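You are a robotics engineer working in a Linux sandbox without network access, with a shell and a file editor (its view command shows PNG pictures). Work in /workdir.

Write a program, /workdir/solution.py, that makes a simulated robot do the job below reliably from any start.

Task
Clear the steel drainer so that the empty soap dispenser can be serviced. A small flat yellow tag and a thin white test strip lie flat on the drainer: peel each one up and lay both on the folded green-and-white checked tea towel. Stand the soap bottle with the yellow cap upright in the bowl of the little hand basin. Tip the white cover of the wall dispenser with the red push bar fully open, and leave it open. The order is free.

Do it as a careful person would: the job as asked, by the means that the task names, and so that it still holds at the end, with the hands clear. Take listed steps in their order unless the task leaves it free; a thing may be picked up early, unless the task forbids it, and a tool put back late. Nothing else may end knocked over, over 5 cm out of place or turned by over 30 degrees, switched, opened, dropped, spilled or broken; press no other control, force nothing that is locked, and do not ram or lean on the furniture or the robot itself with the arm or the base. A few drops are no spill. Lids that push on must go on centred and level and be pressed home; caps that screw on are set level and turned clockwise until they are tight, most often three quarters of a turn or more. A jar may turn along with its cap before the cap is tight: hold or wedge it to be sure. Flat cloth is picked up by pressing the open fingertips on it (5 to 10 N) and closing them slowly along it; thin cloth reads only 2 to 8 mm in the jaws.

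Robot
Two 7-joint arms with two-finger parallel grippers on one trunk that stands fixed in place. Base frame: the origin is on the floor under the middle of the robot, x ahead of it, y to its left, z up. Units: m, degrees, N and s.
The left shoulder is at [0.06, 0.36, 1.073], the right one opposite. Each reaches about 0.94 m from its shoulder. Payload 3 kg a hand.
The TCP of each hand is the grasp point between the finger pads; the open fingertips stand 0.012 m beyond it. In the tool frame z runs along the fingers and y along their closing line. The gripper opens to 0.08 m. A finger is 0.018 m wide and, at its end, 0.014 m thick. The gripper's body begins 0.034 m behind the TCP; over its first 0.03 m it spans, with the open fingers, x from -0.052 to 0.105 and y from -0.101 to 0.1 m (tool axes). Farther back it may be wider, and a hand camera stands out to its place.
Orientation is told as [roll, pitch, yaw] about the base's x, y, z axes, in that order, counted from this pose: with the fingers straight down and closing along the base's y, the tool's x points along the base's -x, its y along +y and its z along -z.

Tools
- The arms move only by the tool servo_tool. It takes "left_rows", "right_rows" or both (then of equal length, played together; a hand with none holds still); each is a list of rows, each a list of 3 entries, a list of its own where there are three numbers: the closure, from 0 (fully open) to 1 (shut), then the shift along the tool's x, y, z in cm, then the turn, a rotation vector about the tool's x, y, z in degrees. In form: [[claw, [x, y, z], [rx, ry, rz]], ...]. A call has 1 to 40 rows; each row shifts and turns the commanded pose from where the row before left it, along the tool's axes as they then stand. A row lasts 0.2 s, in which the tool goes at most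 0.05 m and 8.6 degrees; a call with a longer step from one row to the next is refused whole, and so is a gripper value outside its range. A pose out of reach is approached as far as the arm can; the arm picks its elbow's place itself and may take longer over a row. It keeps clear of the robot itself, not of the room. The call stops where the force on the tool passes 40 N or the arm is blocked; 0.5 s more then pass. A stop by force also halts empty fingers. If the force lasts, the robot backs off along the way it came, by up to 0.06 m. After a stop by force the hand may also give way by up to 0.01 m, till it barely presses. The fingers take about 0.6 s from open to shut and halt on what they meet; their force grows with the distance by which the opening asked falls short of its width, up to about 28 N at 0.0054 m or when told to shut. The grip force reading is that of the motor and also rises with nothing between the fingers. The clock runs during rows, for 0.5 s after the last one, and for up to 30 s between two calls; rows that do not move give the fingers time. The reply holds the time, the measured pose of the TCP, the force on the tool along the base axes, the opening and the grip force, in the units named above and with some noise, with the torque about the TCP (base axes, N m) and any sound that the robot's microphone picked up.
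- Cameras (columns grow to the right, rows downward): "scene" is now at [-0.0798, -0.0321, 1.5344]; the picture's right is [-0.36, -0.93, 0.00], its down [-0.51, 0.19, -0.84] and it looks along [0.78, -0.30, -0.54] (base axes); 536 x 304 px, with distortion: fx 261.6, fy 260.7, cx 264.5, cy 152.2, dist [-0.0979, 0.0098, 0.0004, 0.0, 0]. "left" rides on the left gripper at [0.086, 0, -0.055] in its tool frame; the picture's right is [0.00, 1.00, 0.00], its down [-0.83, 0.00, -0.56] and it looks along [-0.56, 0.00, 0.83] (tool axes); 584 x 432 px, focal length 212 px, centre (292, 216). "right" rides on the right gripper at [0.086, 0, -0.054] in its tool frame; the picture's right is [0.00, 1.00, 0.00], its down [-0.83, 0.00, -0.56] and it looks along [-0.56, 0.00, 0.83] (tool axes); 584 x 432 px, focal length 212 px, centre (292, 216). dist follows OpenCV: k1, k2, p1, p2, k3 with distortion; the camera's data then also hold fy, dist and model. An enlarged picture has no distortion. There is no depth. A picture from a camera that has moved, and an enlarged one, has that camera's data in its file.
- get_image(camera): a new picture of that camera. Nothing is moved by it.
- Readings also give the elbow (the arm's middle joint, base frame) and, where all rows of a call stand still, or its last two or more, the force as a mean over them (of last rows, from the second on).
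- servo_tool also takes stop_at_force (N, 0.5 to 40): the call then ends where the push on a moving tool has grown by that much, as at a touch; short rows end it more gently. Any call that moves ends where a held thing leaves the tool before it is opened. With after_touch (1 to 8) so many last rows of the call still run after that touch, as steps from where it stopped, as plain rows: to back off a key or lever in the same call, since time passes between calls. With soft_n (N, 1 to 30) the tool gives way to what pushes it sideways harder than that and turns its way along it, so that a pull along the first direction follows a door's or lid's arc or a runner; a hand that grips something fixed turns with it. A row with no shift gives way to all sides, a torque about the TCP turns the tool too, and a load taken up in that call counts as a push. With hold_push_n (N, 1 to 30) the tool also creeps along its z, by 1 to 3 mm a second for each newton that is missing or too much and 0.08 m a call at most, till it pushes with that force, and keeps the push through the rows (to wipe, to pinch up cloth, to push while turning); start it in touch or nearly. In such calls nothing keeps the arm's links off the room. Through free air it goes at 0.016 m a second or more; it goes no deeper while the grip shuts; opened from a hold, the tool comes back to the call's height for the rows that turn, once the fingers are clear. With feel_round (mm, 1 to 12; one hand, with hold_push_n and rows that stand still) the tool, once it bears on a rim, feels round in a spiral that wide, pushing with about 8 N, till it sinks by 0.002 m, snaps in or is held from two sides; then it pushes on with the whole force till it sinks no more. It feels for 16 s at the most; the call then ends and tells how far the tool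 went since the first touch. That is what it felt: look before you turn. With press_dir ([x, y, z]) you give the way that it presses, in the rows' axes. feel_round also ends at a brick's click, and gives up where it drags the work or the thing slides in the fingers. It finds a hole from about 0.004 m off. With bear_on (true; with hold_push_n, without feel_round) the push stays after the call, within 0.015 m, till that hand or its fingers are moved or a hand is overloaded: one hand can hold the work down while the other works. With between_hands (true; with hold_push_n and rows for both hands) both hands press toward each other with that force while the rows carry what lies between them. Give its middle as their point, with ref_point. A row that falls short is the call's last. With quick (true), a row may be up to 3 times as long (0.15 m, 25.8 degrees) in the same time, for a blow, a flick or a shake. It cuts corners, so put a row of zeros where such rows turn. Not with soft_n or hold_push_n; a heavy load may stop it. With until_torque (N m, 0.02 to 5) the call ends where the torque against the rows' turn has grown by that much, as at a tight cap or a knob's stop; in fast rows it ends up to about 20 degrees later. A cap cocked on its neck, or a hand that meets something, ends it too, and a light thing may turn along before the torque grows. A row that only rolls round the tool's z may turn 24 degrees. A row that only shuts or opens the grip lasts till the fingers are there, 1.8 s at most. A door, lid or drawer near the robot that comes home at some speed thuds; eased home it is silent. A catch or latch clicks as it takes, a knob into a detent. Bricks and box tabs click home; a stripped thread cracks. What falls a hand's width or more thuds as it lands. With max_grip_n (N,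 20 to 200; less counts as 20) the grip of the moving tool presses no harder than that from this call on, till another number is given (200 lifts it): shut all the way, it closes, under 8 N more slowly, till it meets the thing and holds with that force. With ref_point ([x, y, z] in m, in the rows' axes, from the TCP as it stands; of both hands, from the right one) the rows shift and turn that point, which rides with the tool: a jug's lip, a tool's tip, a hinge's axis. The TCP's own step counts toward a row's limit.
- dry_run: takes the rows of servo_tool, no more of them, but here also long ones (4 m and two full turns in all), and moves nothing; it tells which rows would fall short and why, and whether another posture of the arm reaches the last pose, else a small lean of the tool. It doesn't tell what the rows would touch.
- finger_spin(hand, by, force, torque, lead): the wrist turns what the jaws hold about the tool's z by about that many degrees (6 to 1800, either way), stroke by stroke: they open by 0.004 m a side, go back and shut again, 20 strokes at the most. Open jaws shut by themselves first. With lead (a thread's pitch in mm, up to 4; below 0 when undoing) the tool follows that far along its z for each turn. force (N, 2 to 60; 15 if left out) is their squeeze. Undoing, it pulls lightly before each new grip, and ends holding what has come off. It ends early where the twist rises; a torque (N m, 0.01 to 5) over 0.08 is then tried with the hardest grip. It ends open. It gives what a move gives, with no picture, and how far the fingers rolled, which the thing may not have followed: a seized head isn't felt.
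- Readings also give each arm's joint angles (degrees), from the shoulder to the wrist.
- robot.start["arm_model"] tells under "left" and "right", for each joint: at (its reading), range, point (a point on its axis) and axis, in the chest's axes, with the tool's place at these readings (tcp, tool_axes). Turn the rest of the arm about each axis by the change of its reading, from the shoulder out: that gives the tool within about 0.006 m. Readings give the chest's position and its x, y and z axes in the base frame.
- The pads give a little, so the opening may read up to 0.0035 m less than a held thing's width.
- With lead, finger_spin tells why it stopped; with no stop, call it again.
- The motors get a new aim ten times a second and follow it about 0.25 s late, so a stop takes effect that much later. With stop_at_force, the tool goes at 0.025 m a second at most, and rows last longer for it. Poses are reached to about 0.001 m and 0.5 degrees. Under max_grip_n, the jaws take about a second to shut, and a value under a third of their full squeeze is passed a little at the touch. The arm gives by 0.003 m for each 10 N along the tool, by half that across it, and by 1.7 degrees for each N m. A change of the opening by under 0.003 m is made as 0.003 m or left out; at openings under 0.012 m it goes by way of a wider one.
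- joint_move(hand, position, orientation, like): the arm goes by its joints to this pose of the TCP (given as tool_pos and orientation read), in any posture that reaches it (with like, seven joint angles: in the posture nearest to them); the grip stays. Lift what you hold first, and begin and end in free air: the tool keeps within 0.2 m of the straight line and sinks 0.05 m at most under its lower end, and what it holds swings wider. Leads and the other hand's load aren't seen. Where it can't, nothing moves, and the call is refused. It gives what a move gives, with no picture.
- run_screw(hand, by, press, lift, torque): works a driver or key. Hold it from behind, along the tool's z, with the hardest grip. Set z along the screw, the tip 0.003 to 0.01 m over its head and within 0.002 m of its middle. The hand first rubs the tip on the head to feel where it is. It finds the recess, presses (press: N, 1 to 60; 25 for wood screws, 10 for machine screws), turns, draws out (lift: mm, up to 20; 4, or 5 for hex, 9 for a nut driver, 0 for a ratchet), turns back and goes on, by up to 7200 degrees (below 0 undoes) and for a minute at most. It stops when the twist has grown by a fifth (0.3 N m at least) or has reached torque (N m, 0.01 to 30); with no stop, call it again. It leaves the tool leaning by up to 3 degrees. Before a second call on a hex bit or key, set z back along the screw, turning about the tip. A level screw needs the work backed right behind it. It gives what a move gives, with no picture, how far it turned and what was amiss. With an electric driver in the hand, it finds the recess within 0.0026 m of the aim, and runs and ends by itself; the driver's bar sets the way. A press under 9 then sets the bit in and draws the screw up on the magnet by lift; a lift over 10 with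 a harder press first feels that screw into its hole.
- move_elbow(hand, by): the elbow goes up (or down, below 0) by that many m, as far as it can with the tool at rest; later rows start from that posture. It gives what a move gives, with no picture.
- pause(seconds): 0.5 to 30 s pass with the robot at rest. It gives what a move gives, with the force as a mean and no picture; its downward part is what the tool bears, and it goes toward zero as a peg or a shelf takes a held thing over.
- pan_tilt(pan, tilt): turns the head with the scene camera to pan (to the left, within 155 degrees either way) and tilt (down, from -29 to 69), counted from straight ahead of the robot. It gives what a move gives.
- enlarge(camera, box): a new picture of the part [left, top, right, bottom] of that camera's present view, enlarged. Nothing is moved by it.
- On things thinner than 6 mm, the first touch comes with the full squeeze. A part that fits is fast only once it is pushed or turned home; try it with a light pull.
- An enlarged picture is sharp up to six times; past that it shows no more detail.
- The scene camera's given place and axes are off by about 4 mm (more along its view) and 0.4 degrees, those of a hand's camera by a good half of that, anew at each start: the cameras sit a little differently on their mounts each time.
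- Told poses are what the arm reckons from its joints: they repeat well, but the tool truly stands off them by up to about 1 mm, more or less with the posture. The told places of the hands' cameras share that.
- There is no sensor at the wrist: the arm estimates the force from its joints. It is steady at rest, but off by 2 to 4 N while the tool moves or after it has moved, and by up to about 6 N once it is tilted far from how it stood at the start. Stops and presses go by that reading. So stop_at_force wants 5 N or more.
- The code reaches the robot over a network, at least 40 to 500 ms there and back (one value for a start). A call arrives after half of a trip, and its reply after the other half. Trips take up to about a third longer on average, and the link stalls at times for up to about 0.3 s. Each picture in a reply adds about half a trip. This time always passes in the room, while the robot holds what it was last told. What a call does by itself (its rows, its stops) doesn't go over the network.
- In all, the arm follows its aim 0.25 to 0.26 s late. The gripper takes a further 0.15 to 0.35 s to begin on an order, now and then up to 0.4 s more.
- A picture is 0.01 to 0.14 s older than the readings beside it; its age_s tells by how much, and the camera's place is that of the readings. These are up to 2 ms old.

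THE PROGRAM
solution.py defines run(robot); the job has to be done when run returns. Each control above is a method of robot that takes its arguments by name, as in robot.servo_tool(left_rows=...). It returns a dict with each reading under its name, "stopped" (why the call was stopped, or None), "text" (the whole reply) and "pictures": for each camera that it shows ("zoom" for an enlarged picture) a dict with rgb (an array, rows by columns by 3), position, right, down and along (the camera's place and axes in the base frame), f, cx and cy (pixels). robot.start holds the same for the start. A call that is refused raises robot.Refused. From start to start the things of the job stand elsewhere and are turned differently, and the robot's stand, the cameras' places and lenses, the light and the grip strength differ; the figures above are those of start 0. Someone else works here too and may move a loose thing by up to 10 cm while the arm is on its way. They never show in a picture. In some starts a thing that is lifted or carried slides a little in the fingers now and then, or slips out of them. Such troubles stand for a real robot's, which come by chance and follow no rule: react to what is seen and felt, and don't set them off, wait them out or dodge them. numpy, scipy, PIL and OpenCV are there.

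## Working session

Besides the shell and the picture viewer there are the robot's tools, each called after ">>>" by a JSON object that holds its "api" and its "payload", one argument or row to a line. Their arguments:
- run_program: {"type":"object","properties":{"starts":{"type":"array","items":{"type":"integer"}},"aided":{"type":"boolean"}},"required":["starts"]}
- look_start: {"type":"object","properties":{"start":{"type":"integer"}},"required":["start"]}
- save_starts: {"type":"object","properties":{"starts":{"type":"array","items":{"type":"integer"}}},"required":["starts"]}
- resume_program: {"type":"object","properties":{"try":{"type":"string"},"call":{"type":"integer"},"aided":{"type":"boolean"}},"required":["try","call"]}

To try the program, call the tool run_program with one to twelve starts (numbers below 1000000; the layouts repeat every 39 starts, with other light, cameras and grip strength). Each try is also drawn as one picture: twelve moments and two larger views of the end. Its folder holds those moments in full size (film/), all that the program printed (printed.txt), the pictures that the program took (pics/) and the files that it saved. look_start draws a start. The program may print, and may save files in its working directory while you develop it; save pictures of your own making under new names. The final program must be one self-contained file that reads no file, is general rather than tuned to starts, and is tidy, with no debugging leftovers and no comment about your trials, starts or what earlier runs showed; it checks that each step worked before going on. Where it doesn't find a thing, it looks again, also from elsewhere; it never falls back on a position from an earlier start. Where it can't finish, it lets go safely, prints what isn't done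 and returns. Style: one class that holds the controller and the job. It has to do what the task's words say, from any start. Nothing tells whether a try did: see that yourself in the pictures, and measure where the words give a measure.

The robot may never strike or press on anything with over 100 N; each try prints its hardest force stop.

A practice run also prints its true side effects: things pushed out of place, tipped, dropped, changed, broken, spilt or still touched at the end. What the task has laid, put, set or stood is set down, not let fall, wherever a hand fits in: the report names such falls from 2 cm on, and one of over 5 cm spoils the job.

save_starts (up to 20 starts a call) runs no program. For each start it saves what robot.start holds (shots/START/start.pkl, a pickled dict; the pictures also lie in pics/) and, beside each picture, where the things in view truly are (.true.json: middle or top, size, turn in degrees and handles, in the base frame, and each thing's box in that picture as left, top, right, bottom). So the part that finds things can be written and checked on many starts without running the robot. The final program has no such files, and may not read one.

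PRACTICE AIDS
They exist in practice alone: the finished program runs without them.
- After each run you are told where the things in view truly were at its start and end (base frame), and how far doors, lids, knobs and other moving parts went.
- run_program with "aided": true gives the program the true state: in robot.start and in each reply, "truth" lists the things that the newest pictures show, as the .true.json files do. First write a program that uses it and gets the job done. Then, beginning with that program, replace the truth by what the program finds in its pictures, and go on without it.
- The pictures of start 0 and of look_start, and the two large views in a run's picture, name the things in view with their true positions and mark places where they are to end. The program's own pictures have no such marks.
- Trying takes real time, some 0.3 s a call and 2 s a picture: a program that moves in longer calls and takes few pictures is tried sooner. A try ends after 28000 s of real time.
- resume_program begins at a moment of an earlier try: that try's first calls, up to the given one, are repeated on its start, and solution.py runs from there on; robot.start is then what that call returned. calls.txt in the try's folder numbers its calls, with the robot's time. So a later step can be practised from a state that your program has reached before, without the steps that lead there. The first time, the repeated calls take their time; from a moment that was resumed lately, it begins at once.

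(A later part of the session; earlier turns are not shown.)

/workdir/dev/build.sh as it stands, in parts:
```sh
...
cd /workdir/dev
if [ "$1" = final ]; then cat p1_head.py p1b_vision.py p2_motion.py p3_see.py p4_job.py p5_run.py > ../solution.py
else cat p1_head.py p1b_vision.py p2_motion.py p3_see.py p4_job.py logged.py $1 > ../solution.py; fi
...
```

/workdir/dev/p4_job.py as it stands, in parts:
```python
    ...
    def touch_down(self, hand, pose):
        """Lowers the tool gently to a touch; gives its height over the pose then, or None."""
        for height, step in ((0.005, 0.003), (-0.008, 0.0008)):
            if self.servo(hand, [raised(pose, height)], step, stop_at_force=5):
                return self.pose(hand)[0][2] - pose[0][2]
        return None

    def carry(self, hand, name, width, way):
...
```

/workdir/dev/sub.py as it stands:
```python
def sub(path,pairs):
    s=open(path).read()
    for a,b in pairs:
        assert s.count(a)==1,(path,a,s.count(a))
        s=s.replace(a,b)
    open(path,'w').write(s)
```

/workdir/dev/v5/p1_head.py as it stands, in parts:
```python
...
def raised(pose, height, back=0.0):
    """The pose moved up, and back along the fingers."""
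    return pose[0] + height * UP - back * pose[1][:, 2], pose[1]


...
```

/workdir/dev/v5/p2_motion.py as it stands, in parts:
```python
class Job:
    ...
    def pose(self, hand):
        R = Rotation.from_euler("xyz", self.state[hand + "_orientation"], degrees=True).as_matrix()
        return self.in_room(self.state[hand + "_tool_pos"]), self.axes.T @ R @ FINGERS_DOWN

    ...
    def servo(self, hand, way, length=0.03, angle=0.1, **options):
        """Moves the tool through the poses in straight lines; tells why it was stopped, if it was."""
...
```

```bash
cd /workdir/dev; PYTHONPATH=. python - <<'E'
from sub import sub
sub('p4_job.py',[('''        """Lowers the tool gently to a touch; gives its height over the pose then, or None."""
        for height, step in ((0.005, 0.003), (-0.008, 0.0008)):
            if self.servo(hand, [raised(pose, height)], step, stop_at_force=5):
                return self.pose(hand)[0][2] - pose[0][2]
        return None
''','''        """Lowers the tool gently to a touch, feeling twice if that comes early; gives its height, or None."""
        def height():
            return self.pose(hand)[0][2] - pose[0][2]

        self.servo(hand, [raised(pose, 0.005)], 0.003, stop_at_force=5)
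        before = height()
        while self.servo(hand, [raised(pose, -0.008)], 0.0008, stop_at_force=5):
            if height() < 0.003 or before - height() < 0.002:
                return height()
            before = height()
        return None
''')])
E
./build.sh
```

```text
1511 ../solution.py
```

>>> {"api": "run_program", "payload": {
  "starts": [3962,37,25,2041,19,2038],
  "aided": true
}}

```text
start 3962: the program ran to its end; ended at 336 s after 207 calls; force stops 0; side effects: none; picture: runs/065_start3962/film.png
truly, at the start (base frame, m): plastic code tag middle [0.464, 0.268, 0.913], turned -173.0 degrees; folded tea towel middle [0.76, 0.596, 0.92], turned 9.0 degrees; sanitiser test stick middle [0.547, 0.307, 0.914], turned -98.0 degrees; hand soap refill middle [0.619, 0.203, 0.984], turned -2.0 degrees; hand soap dispenser cover middle [0.879, -0.008, 1.306], turned to 0.0 degrees (shut 0.0, open 85.0)
truly, at the end (base frame, m): plastic code tag middle [0.762, 0.553, 0.93], turned -172.0 degrees; folded tea towel middle [0.76, 0.596, 0.92], turned 9.0 degrees; sanitiser test stick middle [0.759, 0.611, 0.931], turned -25.0 degrees; hand soap refill middle [0.77, -0.111, 0.852], turned 30.0 degrees; hand soap dispenser cover middle [0.84, -0.008, 1.448], turned to 85.0 degrees (shut 0.0, open 85.0); upper linen drawer middle [0.623, -0.69, 1.074], slid to 0.0 (shut 0.0, open 0.336)
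truly, parts that move: hand soap dispenser cover turns from 0 (shut) to 85 (open) degrees: 0 at the start, 0 to 85 on the way, 85 at the end; hand sanitiser dispenser cover turns from 0 (shut) to 85 (open) degrees: 0 at the start, 0 to 0 on the way, 0 at the end; upper linen drawer slides from 0 (shut) to 336 (open) mm: 0 at the start, 0 to 0 on the way, 0 at the end; hand soap push bar slides from 0 (shut) to 12 (open) mm: -0 at the start, -0 to -0 on the way, -0 at the end; hand sanitiser push bar slides from 0 (shut) to 12 (open) mm: -0 at the start, -0 to -0 on the way, -0 at the end; right door of the right wall cupboard slides from 0 (shut) to 380 (open) mm: 0 at the start, 0 to 0 on the way, 0 at the end; valve plunger slides from 0 (shut) to 5 (open) mm: -0 at the start, -0 to -0 on the way, -0 at the end; sink tap spout turns from 0 (shut) to 88 (open) degrees: 0 at the start, 0 to 0 on the way, 0 at the end
Trouble: the tag is not in the fingers.
The job is done.
room err [ 1.5 -2.9] yaw 0.04 -> [ 0.3 -0.1]  -> [ 0.7 -0.7]  | []

start 37: the program ran to its end; ended at 345 s after 241 calls; force stops 0; side effects: none; picture: runs/065_start37/film.png
truly, at the start (base frame, m): plastic code tag middle [0.473, -0.227, 0.913], turned -43.0 degrees; folded tea towel middle [0.957, -0.172, 0.92], turned -64.0 degrees; sanitiser test stick middle [0.67, 0.047, 0.914], turned -145.0 degrees; hand soap refill middle [0.652, -0.225, 0.984], turned 108.0 degrees; hand basin top [0.482, -0.675, 0.78], turned -135.0 degrees; hand soap dispenser cover middle [0.616, -0.698, 1.306], turned to 0.0 degrees (shut 0.0, open 85.0)
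truly, at the end (base frame, m): plastic code tag middle [0.919, -0.15, 0.93], turned 24.0 degrees; folded tea towel middle [0.957, -0.172, 0.92], turned -64.0 degrees; sanitiser test stick middle [0.959, -0.194, 0.931], turned -157.0 degrees; hand soap refill middle [0.459, -0.69, 0.852], turned 73.0 degrees; hand soap dispenser cover middle [0.588, -0.67, 1.448], turned to 85.0 degrees (shut 0.0, open 85.0); hand soap push bar middle [0.498, -0.58, 1.474], slid to -0.0 (shut 0.0, open 0.012)
truly, parts that move: hand soap dispenser cover turns from 0 (shut) to 85 (open) degrees: 0 at the start, 0 to 85 on the way, 85 at the end; hand sanitiser dispenser cover turns from 0 (shut) to 85 (open) degrees: 0 at the start, 0 to 0 on the way, 0 at the end; hand soap push bar slides from 0 (shut) to 12 (open) mm: -0 at the start, -0 to -0 on the way, -0 at the end; hand sanitiser push bar slides from 0 (shut) to 12 (open) mm: -0 at the start, -0 to -0 on the way, -0 at the end; right door of the right wall cupboard slides from 0 (shut) to 380 (open) mm: 0 at the start, 0 to 0 on the way, 0 at the end
Trouble: the hand does not see the bottle where it was.
The job is done.
room err [-13.3  -2.8] yaw -0.03 -> [-1.6 -0.6]  -> [-0.3  1.3]  | ['search bottle', 'false bottle 0.95 #18', 'search bottle', 'false bottle 0.88 #30', 'false bottle 0.75 #31']

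start 25: the program ran to its end; ended at 291 s after 172 calls; force stops 0; side effects: none; picture: runs/065_start25/film.png
truly, at the start (base frame, m): plastic code tag middle [0.547, -0.19, 0.913], turned -45.0 degrees; folded tea towel middle [0.701, 0.194, 0.92], turned -155.0 degrees; sanitiser test stick middle [0.399, -0.192, 0.914], turned 164.0 degrees; hand soap refill middle [0.501, -0.04, 0.984], turned 163.0 degrees; hand soap dispenser cover middle [0.879, -0.408, 1.306], turned to 0.0 degrees (shut 0.0, open 85.0)
truly, at the end (base frame, m): plastic code tag middle [0.678, 0.169, 0.93], turned -50.0 degrees; folded tea towel middle [0.701, 0.194, 0.92], turned -155.0 degrees; sanitiser test stick middle [0.721, 0.211, 0.931], turned 144.0 degrees; hand soap refill middle [0.765, -0.511, 0.852], turned 130.0 degrees; hand soap dispenser cover middle [0.84, -0.408, 1.448], turned to 85.0 degrees (shut 0.0, open 85.0); hand soap push bar middle [0.712, -0.408, 1.475], slid to -0.0 (shut 0.0, open 0.012); hand sanitiser dispenser cover middle [0.879, -0.586, 1.306], turned to 0.0 degrees (shut 0.0, open 85.0); hand sanitiser push bar middle [0.841, -0.586, 1.18], slid to -0.0 (shut 0.0, open 0.012)
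truly, parts that move: hand soap dispenser cover turns from 0 (shut) to 85 (open) degrees: 0 at the start, 0 to 85 on the way, 85 at the end; hand sanitiser dispenser cover turns from 0 (shut) to 85 (open) degrees: 0 at the start, 0 to 0 on the way, 0 at the end; hand sanitiser push bar slides from 0 (shut) to 12 (open) mm: -0 at the start, -0 to -0 on the way, -0 at the end; hand soap push bar slides from 0 (shut) to 12 (open) mm: -0 at the start, -0 to -0 on the way, -0 at the end; sink tap spout turns from 0 (shut) to 88 (open) degrees: 0 at the start, 0 to 0 on the way, 0 at the end; sink tap lever turns from 0 (shut) to 30 (open) degrees: -0 at the start, -0 to -0 on the way, -0 at the end
The job is done.
room err [ 2.2 -5.6] yaw -0.33 -> [-0.  -1.3]  -> [-0.  -3.1]  | []

start 2041: the program ran to its end; ended at 274 s after 159 calls; force stops 0; side effects: none; picture: runs/065_start2041/film.png
truly, at the start (base frame, m): plastic code tag middle [0.359, 0.038, 0.913], turned 55.0 degrees; folded tea towel middle [0.672, 0.322, 0.92], turned -2.0 degrees; sanitiser test stick middle [0.346, 0.31, 0.914], turned 179.0 degrees; hand soap refill middle [0.607, 0.134, 0.984], turned 35.0 degrees; hand basin top [0.768, -0.287, 0.78], turned -90.0 degrees; hand soap dispenser cover middle [0.879, -0.208, 1.306], turned to 0.0 degrees (shut 0.0, open 85.0); right door of the right wall cupboard middle [0.574, 0.303, 1.834], slid to 0.0 (shut 0.0, open 0.38)
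truly, at the end (base frame, m): plastic code tag middle [0.698, 0.293, 0.93], turned 72.0 degrees; folded tea towel middle [0.672, 0.322, 0.92], turned -2.0 degrees; sanitiser test stick middle [0.646, 0.32, 0.931], turned -121.0 degrees; hand soap refill middle [0.765, -0.313, 0.852], turned -1.0 degrees; hand soap dispenser cover middle [0.84, -0.208, 1.448], turned to 85.0 degrees (shut 0.0, open 85.0); hand soap push bar middle [0.712, -0.208, 1.475], slid to -0.0 (shut 0.0, open 0.012)
truly, parts that move: hand soap dispenser cover turns from 0 (shut) to 85 (open) degrees: 0 at the start, 0 to 85 on the way, 85 at the end; right door of the right wall cupboard slides from 0 (shut) to 380 (open) mm: 0 at the start, 0 to 0 on the way, 0 at the end; hand soap push bar slides from 0 (shut) to 12 (open) mm: -0 at the start, -0 to -0 on the way, -0 at the end; hand sanitiser dispenser cover turns from 0 (shut) to 85 (open) degrees: 0 at the start, 0 to 0 on the way, 0 at the end; hand sanitiser push bar slides from 0 (shut) to 12 (open) mm: -0 at the start, -0 to -0 on the way, -0 at the end
The job is done.
room err [ 0.2 -1.5] yaw 0.01 -> [1.5 0.7]  -> [0.6 1.9]  | []

start 19: the program ran to its end; ended at 303 s after 177 calls; force stops 0; side effects: none; picture: runs/065_start19/film.png
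truly, at the start (base frame, m): plastic code tag middle [0.399, -0.055, 0.913], turned 133.0 degrees; folded tea towel middle [0.689, -0.272, 0.92], turned -103.0 degrees; sanitiser test stick middle [0.553, 0.191, 0.914], turned -161.0 degrees; hand soap refill middle [0.51, 0.004, 0.984], turned -120.0 degrees; hand basin top [0.411, -0.605, 0.78], turned -135.0 degrees; hand soap dispenser cover middle [0.545, -0.627, 1.306], turned to 0.0 degrees (shut 0.0, open 85.0)
truly, at the end (base frame, m): plastic code tag middle [0.652, -0.294, 0.93], turned 150.0 degrees; folded tea towel middle [0.689, -0.272, 0.92], turned -103.0 degrees; sanitiser test stick middle [0.686, -0.246, 0.931], turned 137.0 degrees; hand soap refill middle [0.39, -0.621, 0.852], turned -75.0 degrees; hand soap dispenser cover middle [0.518, -0.6, 1.448], turned to 85.0 degrees (shut 0.0, open 85.0); hand soap push bar middle [0.427, -0.509, 1.475], slid to -0.0 (shut 0.0, open 0.012)
truly, parts that move: hand soap dispenser cover turns from 0 (shut) to 85 (open) degrees: 0 at the start, 0 to 85 on the way, 85 at the end; hand soap push bar slides from 0 (shut) to 12 (open) mm: -0 at the start, -0 to -0 on the way, -0 at the end; hand sanitiser dispenser cover turns from 0 (shut) to 85 (open) degrees: 0 at the start, 0 to 0 on the way, 0 at the end; hand sanitiser push bar slides from 0 (shut) to 12 (open) mm: -0 at the start, -0 to -0 on the way, -0 at the end
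The job is done.
room err [-0.9 -0. ] yaw -0.06 -> [0.8 0.1]  -> [0.7 0.5]  | []

start 2038: the program ran to its end; ended at 260 s after 160 calls; force stops 0; side effects: none; picture: runs/065_start2038/film.png
truly, at the start (base frame, m): plastic code tag middle [0.321, -0.002, 0.913], turned -65.0 degrees; folded tea towel middle [0.514, 0.377, 0.92], turned 124.0 degrees; sanitiser test stick middle [0.402, 0.056, 0.914], turned -108.0 degrees; hand soap refill middle [0.649, 0.022, 0.984], turned -7.0 degrees; hand basin top [0.768, -0.387, 0.78], turned -90.0 degrees; hand soap dispenser cover middle [0.879, -0.308, 1.306], turned to 0.0 degrees (shut 0.0, open 85.0)
truly, at the end (base frame, m): plastic code tag middle [0.561, 0.381, 0.93], turned -72.0 degrees; folded tea towel middle [0.514, 0.377, 0.92], turned 124.0 degrees; sanitiser test stick middle [0.506, 0.372, 0.931], turned -87.0 degrees; hand soap refill middle [0.764, -0.414, 0.852], turned -46.0 degrees; hand soap dispenser cover middle [0.84, -0.308, 1.448], turned to 85.0 degrees (shut 0.0, open 85.0); hand soap push bar middle [0.712, -0.308, 1.474], slid to -0.0 (shut 0.0, open 0.012)
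truly, parts that move: hand soap dispenser cover turns from 0 (shut) to 85 (open) degrees: 0 at the start, 0 to 85 on the way, 85 at the end; right door of the right wall cupboard slides from 0 (shut) to 380 (open) mm: 0 at the start, 0 to 0 on the way, 0 at the end; hand soap push bar slides from 0 (shut) to 12 (open) mm: -0 at the start, -0 to -0 on the way, -0 at the end; hand sanitiser dispenser cover turns from 0 (shut) to 85 (open) degrees: 0 at the start, 0 to 0 on the way, 0 at the end; hand sanitiser push bar slides from 0 (shut) to 12 (open) mm: -0 at the start, -0 to -0 on the way, -0 at the end
The job is done.
room err [ 0.9 -0.5] yaw -0.21 -> [-0.3 -0.8]  -> [-0.3 -0.5]  | []
```

```bash
cd /workdir; for s in 3962 37 25 2041 19 2038; do echo $s $(grep TOUCH runs/065_start$s/log.txt | awk '{printf "%.1f ",1000*$2}'); done; grep -B4 -m1 TOUCH runs/065_start3962/log.txt | cut -c1-200; grep -B4 -m1 TOUCH runs/065_start37/log.txt | cut -c1-200; grep -v "^  t" runs/065_start37/log.txt | cut -c1-170 | sed -n 1,75p
```

```text
3962 0.7 0.7 0.3 -0.0 0.4 0.1
37 0.5 0.5 0.2 0.3 0.4
25 3.0 0.5 0.3 0.4 -0.0
2041 0.7 0.4 0.2 0.1 -0.2
19 9.8 0.5 -0.1 0.3 0.2
2038 1.4 0.4 0.3 0.8 1.5
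  t82.3 servo r [-0.1681 -0.1041  0.9605] q [31, 32, -11, 107, 11, 1, -182] F [ 2.1  1.3 -6.3] g 0.0264 39.9 clr 0.033
  t83.3 servo r [-0.168  -0.1044  0.9527] q [30, 33, -11, 107, 11, 1, -182] F [-0.6  0.  -5.2] g 0.0252 40.6 clr 0.032
  t85.8 servo r [-0.1694 -0.1033  0.928 ] q [29, 36, -9, 107, 10, -2, -182] F [-0.1  0.7 -5. ] g 0.026 40.1 clr 0.029
  t88.8 servo r [-0.1694 -0.1035  0.9227] q [28, 36, -8, 107, 10, -2, -182] F [-1.2  0.8 -3.4] g 0.026 40.1 clr 0.026 stopped in row 11 (right hand): the force on the tool change..
TOUCH 0.0007223781953934472
  t176.3 servo r [-0.167  -0.1031  1.0022] q [-13, -5, -27, 140, 7, 31, -26] F [ 0.6 -0.2 -4.2] g 0.0268 41.9 clr 0.044
  t178.3 servo r [-0.167  -0.1027  0.9481] q [-12, 2, -27, 141, 16, 23, -34] F [-0.6  0.4 -2.8] g 0.0268 42.0 clr 0.043
  t180.4 servo r [-0.169  -0.1035  0.926 ] q [-12, 5, -26, 142, 19, 21, -35] F [-0.1  1.6 -1.7] g 0.0268 42.4 clr 0.022
  t183.5 servo r [-0.1696 -0.1035  0.9214] q [-12, 6, -26, 142, 20, 20, -36] F [ 0.3  1.  -2. ] g 0.0268 42.1 clr 0.018 stopped in row 13 (right hand): the force on the tool change..
TOUCH 0.0004795186786084038
ROOM room err [-13.3  -2.8] yaw -0.03 {'scene': array([ 0.9,  0. , -2.3]), 'left': array([-0.7, -1.5,  0.3]), 'right': array([ 3.2, -0.4, -3.4])}
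PLAN right cost 1.64 0.0s
REFINED room err [-1.6 -0.6] yaw -0.03
    see #4 zoom towel 0.90 [-0.192  0.606  0.912] 70 err [-2  0  1] -1 all [0.9, 0.72, 0.7]
    see #5 zoom bottle NONE all [0.6, 0.51, 0.17]
    see #6 zoom bottle NONE all [0.78, 0.25, 0.2]
    see #7 zoom bottle NONE all [0.42, 0.41, 0.39]
    see #8 zoom bottle NONE all [0.14, 0.1, 0.09]
    see #9 zoom bottle NONE all [0.09, 0.09, 0.09]
    see #10 zoom tag 0.72 [-0.494  0.23   0.912] 0 err [-3 -2  0] -2 all [0.72, 0.28, 0.26]
    see #11 zoom tag NONE all [0.45, 0.44, 0.43]
    see #12 zoom tag NONE all [0.44, 0.43, 0.41]
    see #13 zoom tag NONE all [0.27, 0.22, 0.19]
    see #14 zoom strip 0.79 [-0.548  0.564  0.912] 258 err [-2 -2  0] -2 all [0.79, 0.4, 0.29]
    see #15 zoom strip NONE all [0.69, 0.48, 0.46]
    see #16 zoom strip NONE all [0.6, 0.54, 0.52]
    see #17 zoom strip NONE all [0.51, 0.5, 0.5]
SURVEY {'towel': ([-0.192, 0.606, 0.912], 70, 'err [-2  0  1] -1'), 'tag': ([-0.494, 0.23, 0.912], 0, 'err [-3 -2  0] -2'), 'strip': ([-0.548, 0.564, 0.912], 258, 'err [-
=== WORK bottle
FLAG search bottle
PLAN left cost 0.06 0.0s
    see #18 left fallen bottle NONE all [0.43, 0.43, 0.4]
    see #18 left fallen bottle NONE all []
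    see #18 left fallen bottle NONE all [0.52, 0.49, 0.46]
    see #18 left fallen bottle NONE all [0.5, 0.48, 0.47]
    see #18 left bottle NONE all [0.4, 0.4, 0.4]
    see #18 left bottle 0.95 [-0.518  0.388  0.912] 1 err [-153   27    0] 0 all [0.95]
FLAG false bottle 0.95 #18
    see #18 left bottle NONE all [0.42, 0.4]
    see #18 left bottle NONE all [0.73, 0.44, 0.43]
PLAN right cost 0.30 20.4s
    see #19 right bottle NONE all [0.56]
TROUBLE the hand does not see the bottle where it was
=== END bottle real 95 {'tag': 0, 'strip': 0, 'towel': 0, 'bottle': 0, 'fallen bottle': 0}
    see #20 zoom towel 0.90 [-0.191  0.605  0.912] 71 err [-1 -1  1] -0 all [0.9, 0.71, 0.7]
    see #22 zoom bottle NONE all [0.6, 0.49, 0.38]
    see #23 zoom bottle NONE all [0.78, 0.24, 0.19]
    see #24 zoom bottle NONE all [0.44, 0.43, 0.39]
    see #25 zoom bottle NONE all [0.09, 0.09, 0.08]
    see #26 zoom bottle NONE all [0.09, 0.09, 0.09]
    see #27 zoom tag 0.74 [-0.494  0.23   0.912] 0 err [-3 -2  0] -2 all [0.74, 0.24, 0.24]
    see #28 zoom strip 0.80 [-0.548  0.565  0.912] 258 err [-2  0  0] -2 all [0.8, 0.4, 0.27]
SURVEY {'towel': ([-0.191, 0.605, 0.912], 71, 'err [-1 -1  1] -0'), 'tag': ([-0.494, 0.23, 0.912], 0, 'err [-3 -2  0] -2'), 'strip': ([-0.548, 0.565, 0.912], 258, 'err [-
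=== WORK bottle
FLAG search bottle
PLAN right cost 0.07 0.0s
    see #29 right fallen bottle NONE all []
    see #29 right fallen bottle NONE all [0.37, 0.36, 0.36]
    see #29 right fallen bottle NONE all [0.48, 0.47, 0.44]
    see #29 right fallen bottle NONE all [0.58, 0.53, 0.49]
    see #29 right bottle NONE all [0.54, 0.51]
    see #29 right bottle NONE all [0.4, 0.4, 0.4]
    see #29 right bottle NONE all [0.72, 0.4, 0.4]
    see #29 right bottle NONE all [0.4, 0.4, 0.4]
PLAN left cost 0.29 0.0s
    see #30 left fallen bottle NONE all []
    see #30 left fallen bottle NONE all []
    see #30 left fallen bottle NONE all [0.39, 0.38, 0.37]
    see #30 left fallen bottle NONE all [0.39, 0.38, 0.32]
    see #30 left bottle 0.88 [-0.518  0.484  0.912] -1 err [-152  124    0] 0 all [0.88]
FLAG false bottle 0.88 #30
    see #30 left bottle NONE all [0.4, 0.4, 0.4]
    see #30 left bottle NONE all [0.58, 0.4, 0.4]
    see #30 left bottle NONE all [0.4, 0.4, 0.4]
PLAN left cost 0.07 0.0s
    see #31 left fallen bottle NONE all [0.38, 0.36, 0.36]
    see #31 left fallen bottle NONE all []
    see #31 left fallen bottle NONE all [0.53, 0.52, 0.4]
    see #31 left fallen bottle NONE all [0.37, 0.35, 0.32]
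    see #31 left bottle NONE all [0.62, 0.42, 0.4]
    see #31 left bottle 0.75 [-0.525  0.469  0.912] -1 err [-159  109    0] 0 all [0.75]
FLAG false bottle 0.75 #31
    see #31 left bottle 0.92 [-0.363  0.355  0.912] -1 err [ 3 -5  0] 0 all [0.92, 0.48, 0.46]
    see #31 left bottle NONE all [0.49, 0.4, 0.4]
PLAN right cost 0.30 18.2s
```

```bash
cd /workdir/dev; cat show.py; python show.py 065_start37#5,6,18,19,30,31; grep -n "def recognise" -A48 p3_see.py; grep -n "def search" -B22 -A40 p3_see.py p4_job.py | cut -d- -f2- | cut -c1-140
```

```text
import sys
from data import *
ims=[];labs=[]
for a in sys.argv[1:]:
    run,ids=a.split('#'); D=list(records('../runs/'+run))
    for i in ids.split(','):
        d=D[int(i)]; ims.append(cv2.resize(d['pic']['rgb'],(584,432))); labs.append(d['id'])
sheet(ims,labs,'/workdir/view/d.png',3 if len(ims)>4 else 2,0.8 if len(ims)>4 else 1)
140:    def recognise(self, view, name, around, radius):
141-        """The score and the exact place of a thing near a point, or None; the known place is preferred."""
142-        known = self.things.get(name)
143-
144-        def expected(thing):
145-            return known is not None and np.linalg.norm(thing.at - known.at) < 0.016
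146-
147-        def least(thing):
148-            if expected(thing):
149-                return max(LOOKS[name].sure - 0.15, HIDDEN + 0.05)
150-            return LOOKS[name].sure + 0.15 * towel_high(thing)      # the towel's check may deceive
151-
152-        good = [(score, thing) for score, thing in self.sightings(view, name, around, radius) if score > least(thing)]
153-        if not good:
154-            return None
155-        score, thing = max(good, key=lambda sighting: sighting[0] + 0.08 * expected(sighting[1]))
156-        thing = sharpen(view, name, thing)
157-        if known is not None:
158-            thing = Thing(thing.at, known.yaw + wrap(thing.yaw - known.yaw, np.radians(min(LOOKS[name].period, 180))))
159-        return score, thing
160-
161-    def refind(self, view, name):
162-        """Finds a known thing again in a picture of a hand's camera, and what lies on it."""
163-        known = self.things[name]
164-        found = self.recognise(view, name, known.at, 0.13)
165-        self.vouched.discard(name)
166-        if found is None:
167-            del self.things[name]
168-            raise Trouble(f"the hand does not see the {name} where it was")
169-        riders = [flat for flat in FLAT if name == "towel" and self.on_towel(flat)]
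170-        self.things[name] = thing = found[1]
171-        self.vouched.add(name)
172-        for flat in riders:
173-            at, yaw = self.things[flat]
174-            self.things[flat] = Thing(carried((at, np.eye(3)), known, thing)[0], yaw + thing.yaw - known.yaw)
175-            found = self.recognise(view, flat, self.things[flat].at, 0.04)
176-            self.vouched.discard(flat)
177-            if found:
178-                self.things[flat] = found[1]
179-                self.vouched.add(flat)
180-        return thing
181-
182-    def inspect(self, name, at):
183-        """Looks closely with the head for a thing at a place."""
184-        reach = SIZES[name][0] / 2 + 0.045
185-        view = self.gaze(outline(Thing(at + LOOKS[name].height * UP, 0.0), 2 * reach, 2 * reach))
186-        return self.recognise(view, name, at, 0.06)
187-
188-    def scan(self, name, overview):
222-        if "cover" in self.boxes:
223-            self.read_cover(self.gaze(np.vstack([red_bar(angle) for angle in np.radians([-5, 45, 95])])))
224-
225-    def look_down(self, name, place):
226-        """Looks for a thing with a hand's camera from over a place, each time from another side."""
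227-        options = []
228-        for hand, yaw, lean in product(HANDS, np.radians(range(0, 360, 30)), np.radians([0, 20])):
229-            pose = raised((np.append(place[:2], DRAINER_Z) - 0.05 * heading(yaw), downward(yaw, lean)), 0, 0.24)
230-            options.append(dict(hand=hand, way=[pose], cost=lean + self.random.random() / 2, gap=FULL_GAP))
231-        plan = self.choose(options)
232-        if plan is None:
233-            return False
234-        view = self.snap(self.take_up(plan, f"look for the {name}"))
235-        for guise in (FALLEN, name) if name == "bottle" else (name,):
236-            found = [self.recognise(view, guise, place + [x, y, 0], 0.11) for x, y in product((-0.1, 0.1), repeat=2)]
237-            if any(found):
238-                self.things.pop(name, None)
239-                self.things[guise] = max(filter(None, found), key=lambda sighting: sighting[0])[1]
240-                self.vouched.add(guise)
241-                return True
242-        return False
243-
p3_see.py:244:    def search(self, name):
245-        """Looks for a thing from over one part of the drainer after another, first where the head cannot see."""
246-        places = np.vstack([tiles(2), BASIN_FLOOR]) if name == "bottle" else tiles(2)
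247-        in_sight = ~np.any([self.blocked(hand, self.joints(hand), places) for hand in HANDS], 0)
248-        if not any(self.look_down(name, place) for place in places[np.argsort(in_sight, kind="stable")]):
249-            raise Trouble(f"the {name} is nowhere to be seen")
```

View /workdir/view/d.png

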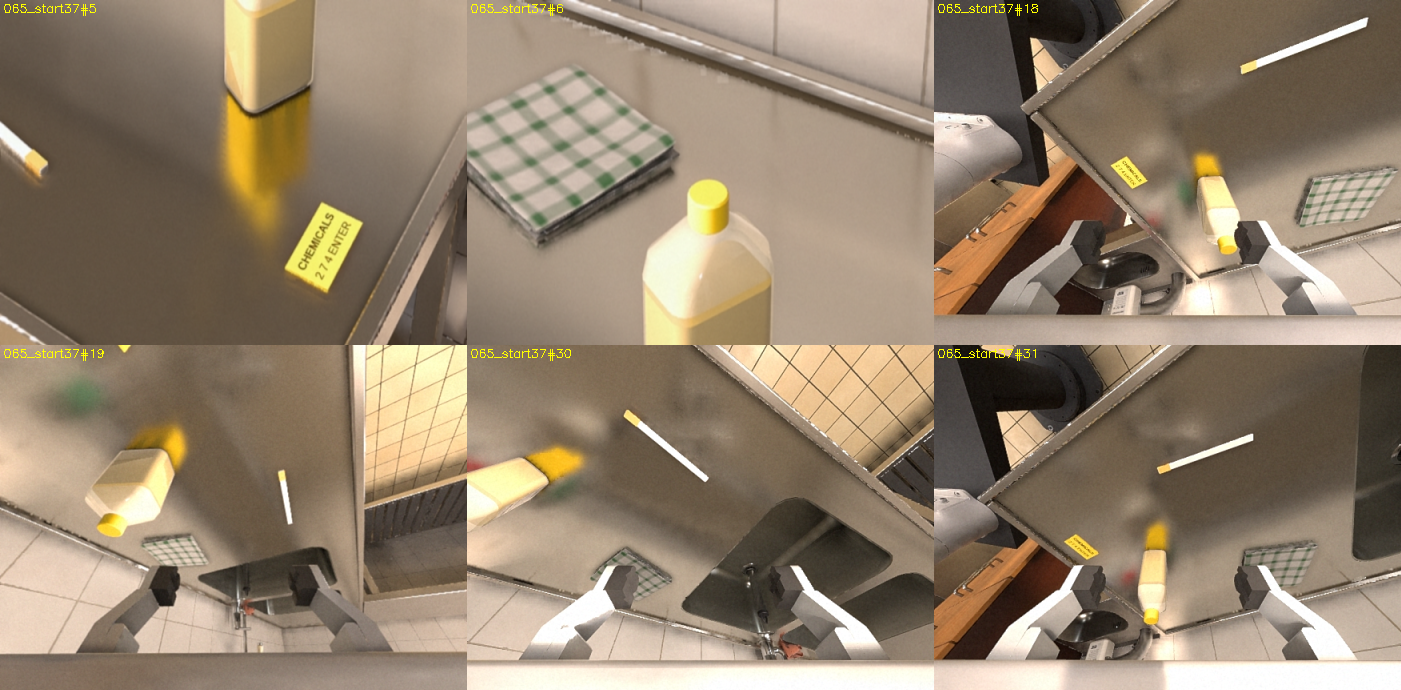

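```bash
cd /workdir/dev; cat p1b_vision.py; grep -n "TRIES\|LOOKS\b" p1_head.py; sed -n 120,139p p3_see.py; sed -n 186,224p p3_see.py
```

```text
# ---------------------------------------------------------------------- finding things in pictures

def project(view, points):
    local = (points - view["position"]) @ view["axes"]
    return view["f"] * local[..., :2] / np.maximum(local[..., 2:], 1e-3) + [view["cx"], view["cy"]]


def sights(view, pixels):
    """The lines of sight through pixels."""
    flat = (np.asarray(pixels, float) - [view["cx"], view["cy"]]) / view["f"]
    return unit(np.concatenate([flat, np.ones_like(flat[..., :1])], -1) @ view["axes"].T)


def shades(rgb):
    """Measures of colour whose contrasts depend on neither the exposure nor the colour cast."""
    r, g, b = np.log(np.moveaxis(rgb, -1, 0) + np.float32(10))
    return {"yellow": (r + g) / 2 - b, "green": g - r, "white": b, "red": r - g - abs(g - b), "blue": b - r}


def edge(shade, contrast, weight, start, end, count, margin, reverse=0.0):
    """A clue across a straight edge that has the thing to its left."""
    points = np.linspace(start, end, 2 * count + 1)[1::2]
    out = margin * unit([end[1] - start[1], start[0] - end[0]])
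    return Clue(shade, contrast, reverse, weight, points - out, points + out)


def silhouette(sections, eye, count, margin):
    """Points inside and outside a lying solid's outline, as the eye sees it at the level of its axis."""
    ways = heading(np.radians(np.arange(15, 360, 30)))[:, :2]
    solid = np.array([(x, *(radius * way + np.sign(way) * (np.array(size) / 2 - radius)))
                      for x, *size, radius in sections for way in ways])
    flat = eye[:2] + (solid - eye)[:, :2] * eye[2] / (eye[2] - solid[:, 2:])
    hull = cv2.convexHull(np.float32(flat))[:, 0]
    hull = np.vstack([hull, hull[:1]])
    along = np.append(0, np.cumsum(np.linalg.norm(np.diff(hull, axis=0), axis=1)))
    marks = np.array([np.interp(np.linspace(0, along[-1], count + 1), along, side) for side in hull.T]).T
    points, out = (marks[1:] + marks[:-1]) / 2, margin * unit(np.diff(marks, axis=0))[:, ::-1] * [1, -1]
    return points - out, points + out


def clues(name, margin, eye):
    """What a thing looks like from above, probed so far to either side of its edges."""
    if name == FALLEN:
        cap, body = silhouette(CAP, eye, 12, margin), silhouette(BODY, eye, 48, margin)
        return [Clue("yellow", 0.35, 0, 0.4, *cap),
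                *[Clue("white", 0.15, 1, 0.05, *part) for part in zip(*(np.split(side, 12) for side in body))]]
    if name == "bottle":
        rim = heading(np.radians(np.arange(24) * 15 - 37.5))[:, :2].reshape(4, 6, 2)
        return [Clue("yellow", 0.35, 0, 0.25, arc * (CAP_WIDTH / 2 - margin), arc * (CAP_WIDTH / 2 + margin))
                for arc in rim]
    if name == "towel":
        spots, cells = (np.array(list(product(np.arange(-last, last + 1), repeat=2))) * CHECK for last in (2, 1.5))
        ways = CHECK / 2 * np.array([(1, 0), (0, 1), (-1, 0), (0, -1)])
        return ([Clue("green", 0.1, 0, 0.375, spots, spots + np.where(spots > 0, -way, way)) for way in ways[:2]]
                + [Clue("white", 0.09, 0, 0.0625, cells, cells + way) for way in ways])
    x, y = np.array(SIZES[name][:2]) / 2
    if name == "tag":
        corners = [(x, -y), (x, y), (-x, y), (-x, -y), (x, -y)]
        return [edge("yellow", 0.45, 0.25, a, b, 5, margin) for a, b in zip(corners, corners[1:])]
    pad, half = x - STRIP_PAD, -STRIP_PAD / 2
    tip = [(pad, -y), (x, -y), (x, y), (pad, y), (pad, -y)]
    shaft = [(pad, y), (half, y), (-x, y), (-x, -y), (half, -y), (pad, -y)]
    return ([edge("yellow", 0.2, 0.1, a, b, 2, margin) for a, b in zip(tip, tip[1:])]
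            + [edge("white", 0.1, 0.12, a, b, count, margin, 0.7)
               for a, b, count in zip(shaft, shaft[1:], (6, 6, 2, 6, 6))])


def match(view, name, around, radius, yaws, step):
    """How well a thing fits the picture at the places of a level grid: scores, best yaws, places."""
    height, thickness = LOOKS[name].height, LOOKS[name].thickness
    count, border = int(radius / step), int((SIZES[name][0] * 0.6 + SIZES[name][1] * 0.2 + 0.02) / step)
    ticks = np.arange(-count - border, count + border + 1) * step
    grid = np.stack(np.broadcast_arrays(ticks[:, None], ticks, height), -1) + around
    sight = around + height * UP - view["position"]
    rgb = cv2.GaussianBlur(view["rgb"], (0, 0), 0.3 + 0.4 * step * view["f"] / np.linalg.norm(sight))
    pixels = project(view, grid).astype(np.float32)
    top = cv2.remap(rgb.astype(np.float32), pixels, None, cv2.INTER_LINEAR)
    maps = shades(top)
    maps["green"] = cv2.dilate(maps["green"], np.ones((3, 3)))              # the towel's check is wavy,
    maps["green"][(maps["yellow"] > 0.9) | (top[..., 0] > 240)] = np.nan    # and the tag or glare may hide it
    for values in maps.values():
        values[cv2.remap(view["free"], pixels, None, cv2.INTER_NEAREST) == 0] = np.nan
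    ground = dict(maps, white=np.where(top[..., 2] > GLARE, np.nan, maps["white"]))
    skew = thickness / 2 * sight[:2] / sight[2]

    def window(values, offset):
        i, j = border + np.clip(np.round(offset / step).astype(int), -border, border)
        return values[i:i + 2 * count + 1, j:j + 2 * count + 1]

    scores = np.zeros((len(yaws), 2 * count + 1, 2 * count + 1), np.float32)
    for score, yaw in zip(scores, yaws):
        R = turn(2, yaw)[:2, :2]
        for clue in clues(name, 1.6 * step, -sight @ turn(2, yaw)):
            total, hidden = np.float32(0), np.float32(0)
            for inner, outer in zip(clue.inner @ R.T, clue.outer @ R.T):
                grown = skew * np.sign((outer - inner) @ skew)
                rise = window(maps[clue.shade], inner + grown) - window(ground[clue.shade], outer + grown)
                seen = np.tanh(rise / clue.contrast)
                total, hidden = total + np.where(np.isnan(seen), 0, seen), hidden + np.isnan(seen)
            total = np.maximum(total, -clue.reverse * total) + HIDDEN * hidden
            score += clue.weight * np.log(np.maximum(total / len(clue.inner), 0.05))
    return np.exp(scores.max(0)), yaws[scores.argmax(0)], window(grid, np.zeros(2)) - height * UP


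def candidates(view, name, around, radius):
    """The likeliest places of a thing near a point, each with its score, best first."""
    look = LOOKS[name]
    score, yaw, at = match(view, name, around, radius, np.radians(np.arange(0, look.period, look.swing)), look.step)
    peaks = np.argwhere(score == cv2.dilate(score, np.ones((11, 11))))
    peaks = peaks[np.argsort(-score[tuple(peaks.T)])[:8]]
    return [(score[i, j], Thing(at[i, j], yaw[i, j])) for i, j in peaks]


def sharpen(view, name, thing):
    """The exact place of a thing that was roughly found."""
    look = LOOKS[name]
    yaws = thing.yaw + np.radians(look.swing) * np.linspace(-1, 1, 11)
    score, yaw, at = match(view, name, thing.at, 2.5 * look.step, yaws, look.step / 3)
    best = np.unravel_index(score.argmax(), score.shape)
    return Thing(at[best], yaw[best])


def mount_error(view, pose):
    """Where a hand's camera truly is, against its told place, by the edges of its open fingers' pads."""
    edges = np.concatenate([np.linspace(a, b, 11)[2:-2] for a, b in zip(PAD_EDGE, PAD_EDGE[1:])])
    bright = cv2.GaussianBlur(shades(view["rgb"])["white"], (0, 0), 0.8)
    best = np.zeros(3)
    for reach in (0.012, 0.0015):
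        offsets = best + np.array(list(product(np.linspace(-reach, reach, 21), repeat=3)))
        score = 0
        for side in (-1, 1):
            points = pose[0] + (edges * [1, side, 1] - offsets[:, None]) @ pose[1].T
            pixels = project(view, points).astype(np.float32)
            finger, pad = (cv2.remap(bright, pixels + np.float32([aside, 0]), None, cv2.INTER_LINEAR)
                           for aside in (2 * side, -2 * side))
            score += np.tanh((finger - pad) / 0.6).mean(-1) / 2
        best = offsets[score.argmax()]
    return best, score.max()


def patches(view, colour):
    """The outlines of the red or the blue patches in a picture, largest first."""
    rgb = cv2.GaussianBlur(view["rgb"].astype(np.float32), (0, 0), 0.7)
    excess = rgb @ np.float32([1, -1, 0] if colour == "red" else [-1, 0, 1])
    _, labels, stats, _ = cv2.connectedComponentsWithStats(np.uint8(shades(rgb)[colour] > 0.4))
    found = []
    for k in 1 + np.argsort(-stats[1:, cv2.CC_STAT_AREA])[:6]:
        if stats[k, cv2.CC_STAT_AREA] > 40:
            near = cv2.dilate(np.uint8(labels == k), np.ones((5, 5))) > 0
            inside = near & (excess > np.percentile(excess[labels == k], 30) / 2)
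            found.append(max(cv2.findContours(np.uint8(inside), cv2.RETR_EXTERNAL, cv2.CHAIN_APPROX_SIMPLE)[0],
                             key=cv2.contourArea)[:, 0].astype(float))
    return found


def misfit(view, corners, patch):
    """By how many pixels the silhouette of a solid stands out over a patch, all round."""
    ways = heading(np.radians(np.arange(0, 360, 15)))[:, :2].T
    return (project(view, corners) @ ways).max(0) - (patch @ ways).max(0) - 0.3


def matching(view, colour, corners):
    """The patch of this colour, if there is one, that has the size of a solid and lies about where it does."""
    size = np.ptp(project(view, corners), axis=0).max()
    misses = [(misfit(view, corners, patch) / size, patch) for patch in patches(view, colour)]
    return [patch for miss, patch in misses
            if np.abs(miss).max() < 0.5 and np.abs(miss + np.roll(miss, len(miss) // 2)).max() < 0.2][:1]


def displacement(view, solids):
    """How far coloured solids (colour and corners) stand off their places in a picture, or None."""
    seen = [(corners, patch) for colour, corners in solids for patch in matching(view, colour, corners)]
    if not seen:
        return None

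    def misses(shift):
        return np.concatenate([shift[2:] / 0.003] + [misfit(view, corners + shift, patch) for corners, patch in seen])

    return least_squares(misses, np.zeros(3), x_scale=0.001, loss="soft_l1").x


def red_bar(angle):
    """The red bar's corners when the cover is so far open."""
    return HINGE + (BAR - HINGE) @ turn(1, angle).T


def bar_pair(view):
    """Where the red and the blue push bar are, if both are in the picture: the room's origin and yaw."""
    def place(patch):
        sight = sights(view, (patch.min(0) + patch.max(0)) / 2)
        return view["position"] + sight * (BAR[:, 2].mean() - view["position"][2]) / sight[2]

    best, least = None, 0.08
    for red, blue in product(patches(view, "red"), patches(view, "blue")):
        apart = place(red) - place(blue)
        yaw = np.arctan2(-apart[0], apart[1])
        origin = (place(red) - turn(2, yaw) @ BAR.mean(0)) * [1, 1, 0]
        miss = max(np.abs(misfit(view, origin + bar @ turn(2, yaw).T, patch)).mean() / np.ptp(patch, axis=0).max()
                   for bar, patch in ((BAR, red), (BAR + TO_BLUE_BAR, blue)))
        if miss < least:
            best, least = (origin, yaw), miss
    return best


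def squareness(view):
    """The small turn (a rotation vector) from the frame's axes to the straight edges in a picture."""
    lines = cv2.createLineSegmentDetector().detect(cv2.cvtColor(view["rgb"], cv2.COLOR_RGB2GRAY))[0].reshape(-1, 2, 2)
    lengths = np.linalg.norm(lines[:, 0] - lines[:, 1], axis=-1)
    ends, lengths = sights(view, lines[lengths > 12]), lengths[lengths > 12]
    normals, slack = unit(np.cross(ends[:, 0], ends[:, 1])), 0.003 + 0.4 / lengths

    def misses(swing):
        return np.abs(normals @ Rotation.from_rotvec(swing).as_matrix()).min(-1) / slack

    start = min((yaw * UP for yaw in np.linspace(-0.2, 0.2, 81)), key=lambda swing: np.log1p(misses(swing) ** 2).sum())
    return least_squares(lambda swing: np.append(misses(swing), swing[:2] / 0.007), start,
                         loss="cauchy", x_scale=0.01).x
108:LOOKS = {"towel": Look(0.008, 0, 90, 5, 0.003, 0.47), "bottle": Look(0.1355, CAP_HEIGHT, 1, 1, 0.002, 0.81),
120:TRIES = 8                   # for each step
                and x0 - 0.02 < thing.at[0] < x1 + 0.02 and y0 - 0.02 < thing.at[1] < y1 + 0.05):
            return False
        if name not in FLAT or "towel" not in self.things:
            return True
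        sight = thing.at - view["position"]
        crossing = view["position"] + sight * (TOWEL_Z - view["position"][2]) / sight[2]
        off_towel = outside(crossing, self.things["towel"], *SIZES["towel"][:2])
        return (off_towel if towel_high(thing) else -off_towel) < 0.012     # at the edge it may lie aslant

    def sightings(self, view, name, around, radius):
        """The places near a point where a picture may show a thing, with their scores, best first."""
        levels, towel = [DRAINER_Z], self.things.get("towel")
        if name == "bottle":
            levels.append(BASIN_FLOOR[2])
        elif name in FLAT and towel and np.linalg.norm((towel.at - around)[:2]) < 1.5 * radius + 0.11:
            levels.append(TOWEL_Z)
        return sorted(((score, thing) for level in levels
                       for score, thing in candidates(view, name, np.append(around[:2], level), radius)
                       if self.may_be(view, name, thing)), key=lambda sighting: -sighting[0])

        return self.recognise(view, name, at, 0.06)

    def scan(self, name, overview):
        """Looks closely at the likeliest places of a thing in a picture of the whole drainer."""
        hints = [hint for tile in tiles(3) for hint in self.sightings(overview, name, tile, 0.125)]
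        places = []
        for score, thing in sorted(hints, key=lambda hint: -hint[0]):
            if score > 0.25 and len(places) < 4 and all(np.linalg.norm(thing.at - place) > 0.04 for place in places):
                places.append(thing.at)
        if name == "bottle":
            places += [BASIN_FLOOR + [0, y, 0] for y in (-0.05, 0.05)]
        best = None
        for place in places:
            found = self.inspect(name, place)
            if found and (best is None or found[0] > best[0]):
                best = found
            if best and best[0] > min(LOOKS[name].sure + 0.2, 0.9):
                break
        return best

    def survey(self):
        """Looks with the head how everything stands; what it does not make out stays as a hand saw it."""
        overview = None
        self.things.pop(FALLEN, None)
        for name in ("towel", "bottle", *FLAT):
            known = self.things.get(name)
            found = known and self.inspect(name, known.at)
            if not found and not (known and name in self.vouched):
                self.things.pop(name, None)
                overview = overview or self.gaze(list(product(DRAINER[:2], DRAINER[2:], (DRAINER_Z, 1.06))))
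                found = self.scan(name, overview)
            if found:
                self.things[name] = found[1]
        self.boxes.pop("bottle", None)
        if "bottle" in self.undone():
            self.boxes["bottle"] = OVER_DRAINER
        if "cover" in self.boxes:
            self.read_cover(self.gaze(np.vstack([red_bar(angle) for angle in np.radians([-5, 45, 95])])))
```

```bash
cd /workdir/dev; cat data.py; cat replay.py; ls ../runs/*/data.pkl | wc -l
```

```text
import pickle,glob,cv2,numpy as np,sys
from truth import *
NAMES=dict(tag='plastic code tag',strip='sanitiser test stick',towel='folded tea towel',bottle='hand soap refill')
def records(run):
    s=int(run.split('start')[-1]); R,o=room(truth(s%39))
    D=pickle.load(open(run+'/data.pkl','rb'))
    c=[d['truth'].get('hand soap dispenser cover') for d in D]; c=[x for x in c if x]
    if c: R,o=room({'hand soap dispenser cover':c[0]})
    ry=np.arctan2(R[1,0],R[0,0])
    for i,d in enumerate(D):
        p=dict(d['pic']); p['rgb']=cv2.imdecode(p['rgb'],1)
        d['pic']=p; d['R'],d['o']=R,o; d['id']=f"{run.split('/')[-1]}#{i}"; d['s']=s
        ax=np.array([p[a] for a in ('right','down','along')]).T
        d['view']=dict(p,position=(np.array(p['position'])-o)@R,axes=R.T@ax,hand=d['cam'] if d['cam'] in('left','right') else None)
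        d['T']={}
        for k,n in NAMES.items():
            t=d['truth'].get(n)
            if t:
                q=(np.array(t['centre'])-o)@R; q[2]=t['foot_top_z'][0]; d['T'][k]=(q,np.radians(t['yaw'])-ry,n in d['seen'],t)
        yield d
def sheet(ims,labels,path,cols,scale=1.0):
    H=int(max(i.shape[0] for i in ims)*scale); W=int(max(i.shape[1] for i in ims)*scale)
    out=np.zeros((H*((len(ims)+cols-1)//cols),W*cols,3),np.uint8)
    for k,(im,l) in enumerate(zip(ims,labels)):
        if im.ndim==2: im=np.repeat(im[...,None],3,2)
        im=cv2.resize(np.clip(np.nan_to_num(im),0,255).astype(np.uint8)[:,:,::-1],None,fx=scale,fy=scale,interpolation=cv2.INTER_AREA)[:H,:W]
        y,x=H*(k//cols),W*(k%cols); out[y:y+im.shape[0],x:x+im.shape[1]]=im
        cv2.putText(out,l,(x+3,y+12),0,0.4,(0,255,255),1)
    cv2.imwrite(path,out)
if __name__=='__main__':
    D=list(records(sys.argv[1]))
    print([(d['kind'],d['pic']['rgb'].shape[:2],round(d['pic']['f'])) for d in D])
    sheet([d['pic']['rgb'] for d in D],[d['id'][-3:]+d['kind'] for d in D],'/workdir/view/d.png',6,0.5)
import sys,types,importlib.util,pickle,cv2,numpy as np
src=''.join(open('/workdir/dev/'+f).read() for f in ('p1_head.py','p1b_vision.py','p2_motion.py','p3_see.py','p4_job.py'))
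S=types.ModuleType('S'); exec(src,S.__dict__)
NAMES=dict(tag='plastic code tag',strip='sanitiser test stick',towel='folded tea towel',bottle='hand soap refill')
def load(run):
    D=pickle.load(open('/workdir/runs/'+run+'/data.pkl','rb'))
    for d in D: d['pic']=dict(d['pic'],rgb=cv2.imdecode(d['pic']['rgb'],1))
    return D
def job(d):
    j=S.Job.__new__(S.Job); j.state=d['state']; j.origin=d['origin']; j.axes=d['axes']; j.mounts=d['mounts']; j.gap=d['gap']
    j.things={k:S.Thing(*v) for k,v in d['things'].items()}; j.vouched=set()
    if d['cam'] in S.HANDS:
        j.call=lambda *a,**k:dict(pictures={d['cam']:d['pic']}); v=j.snap(d['cam'])
    else: v=j.view(d['pic'],'scene',d['carrier'])
    return j,v
def true(j,d,name):
    t=d['truth'].get(NAMES[name])
    if t is None: return None
    return S.Thing(j.in_room(t['centre']),np.radians(t['yaw'])-np.arctan2(j.axes[1,0],j.axes[0,0]))
116
```

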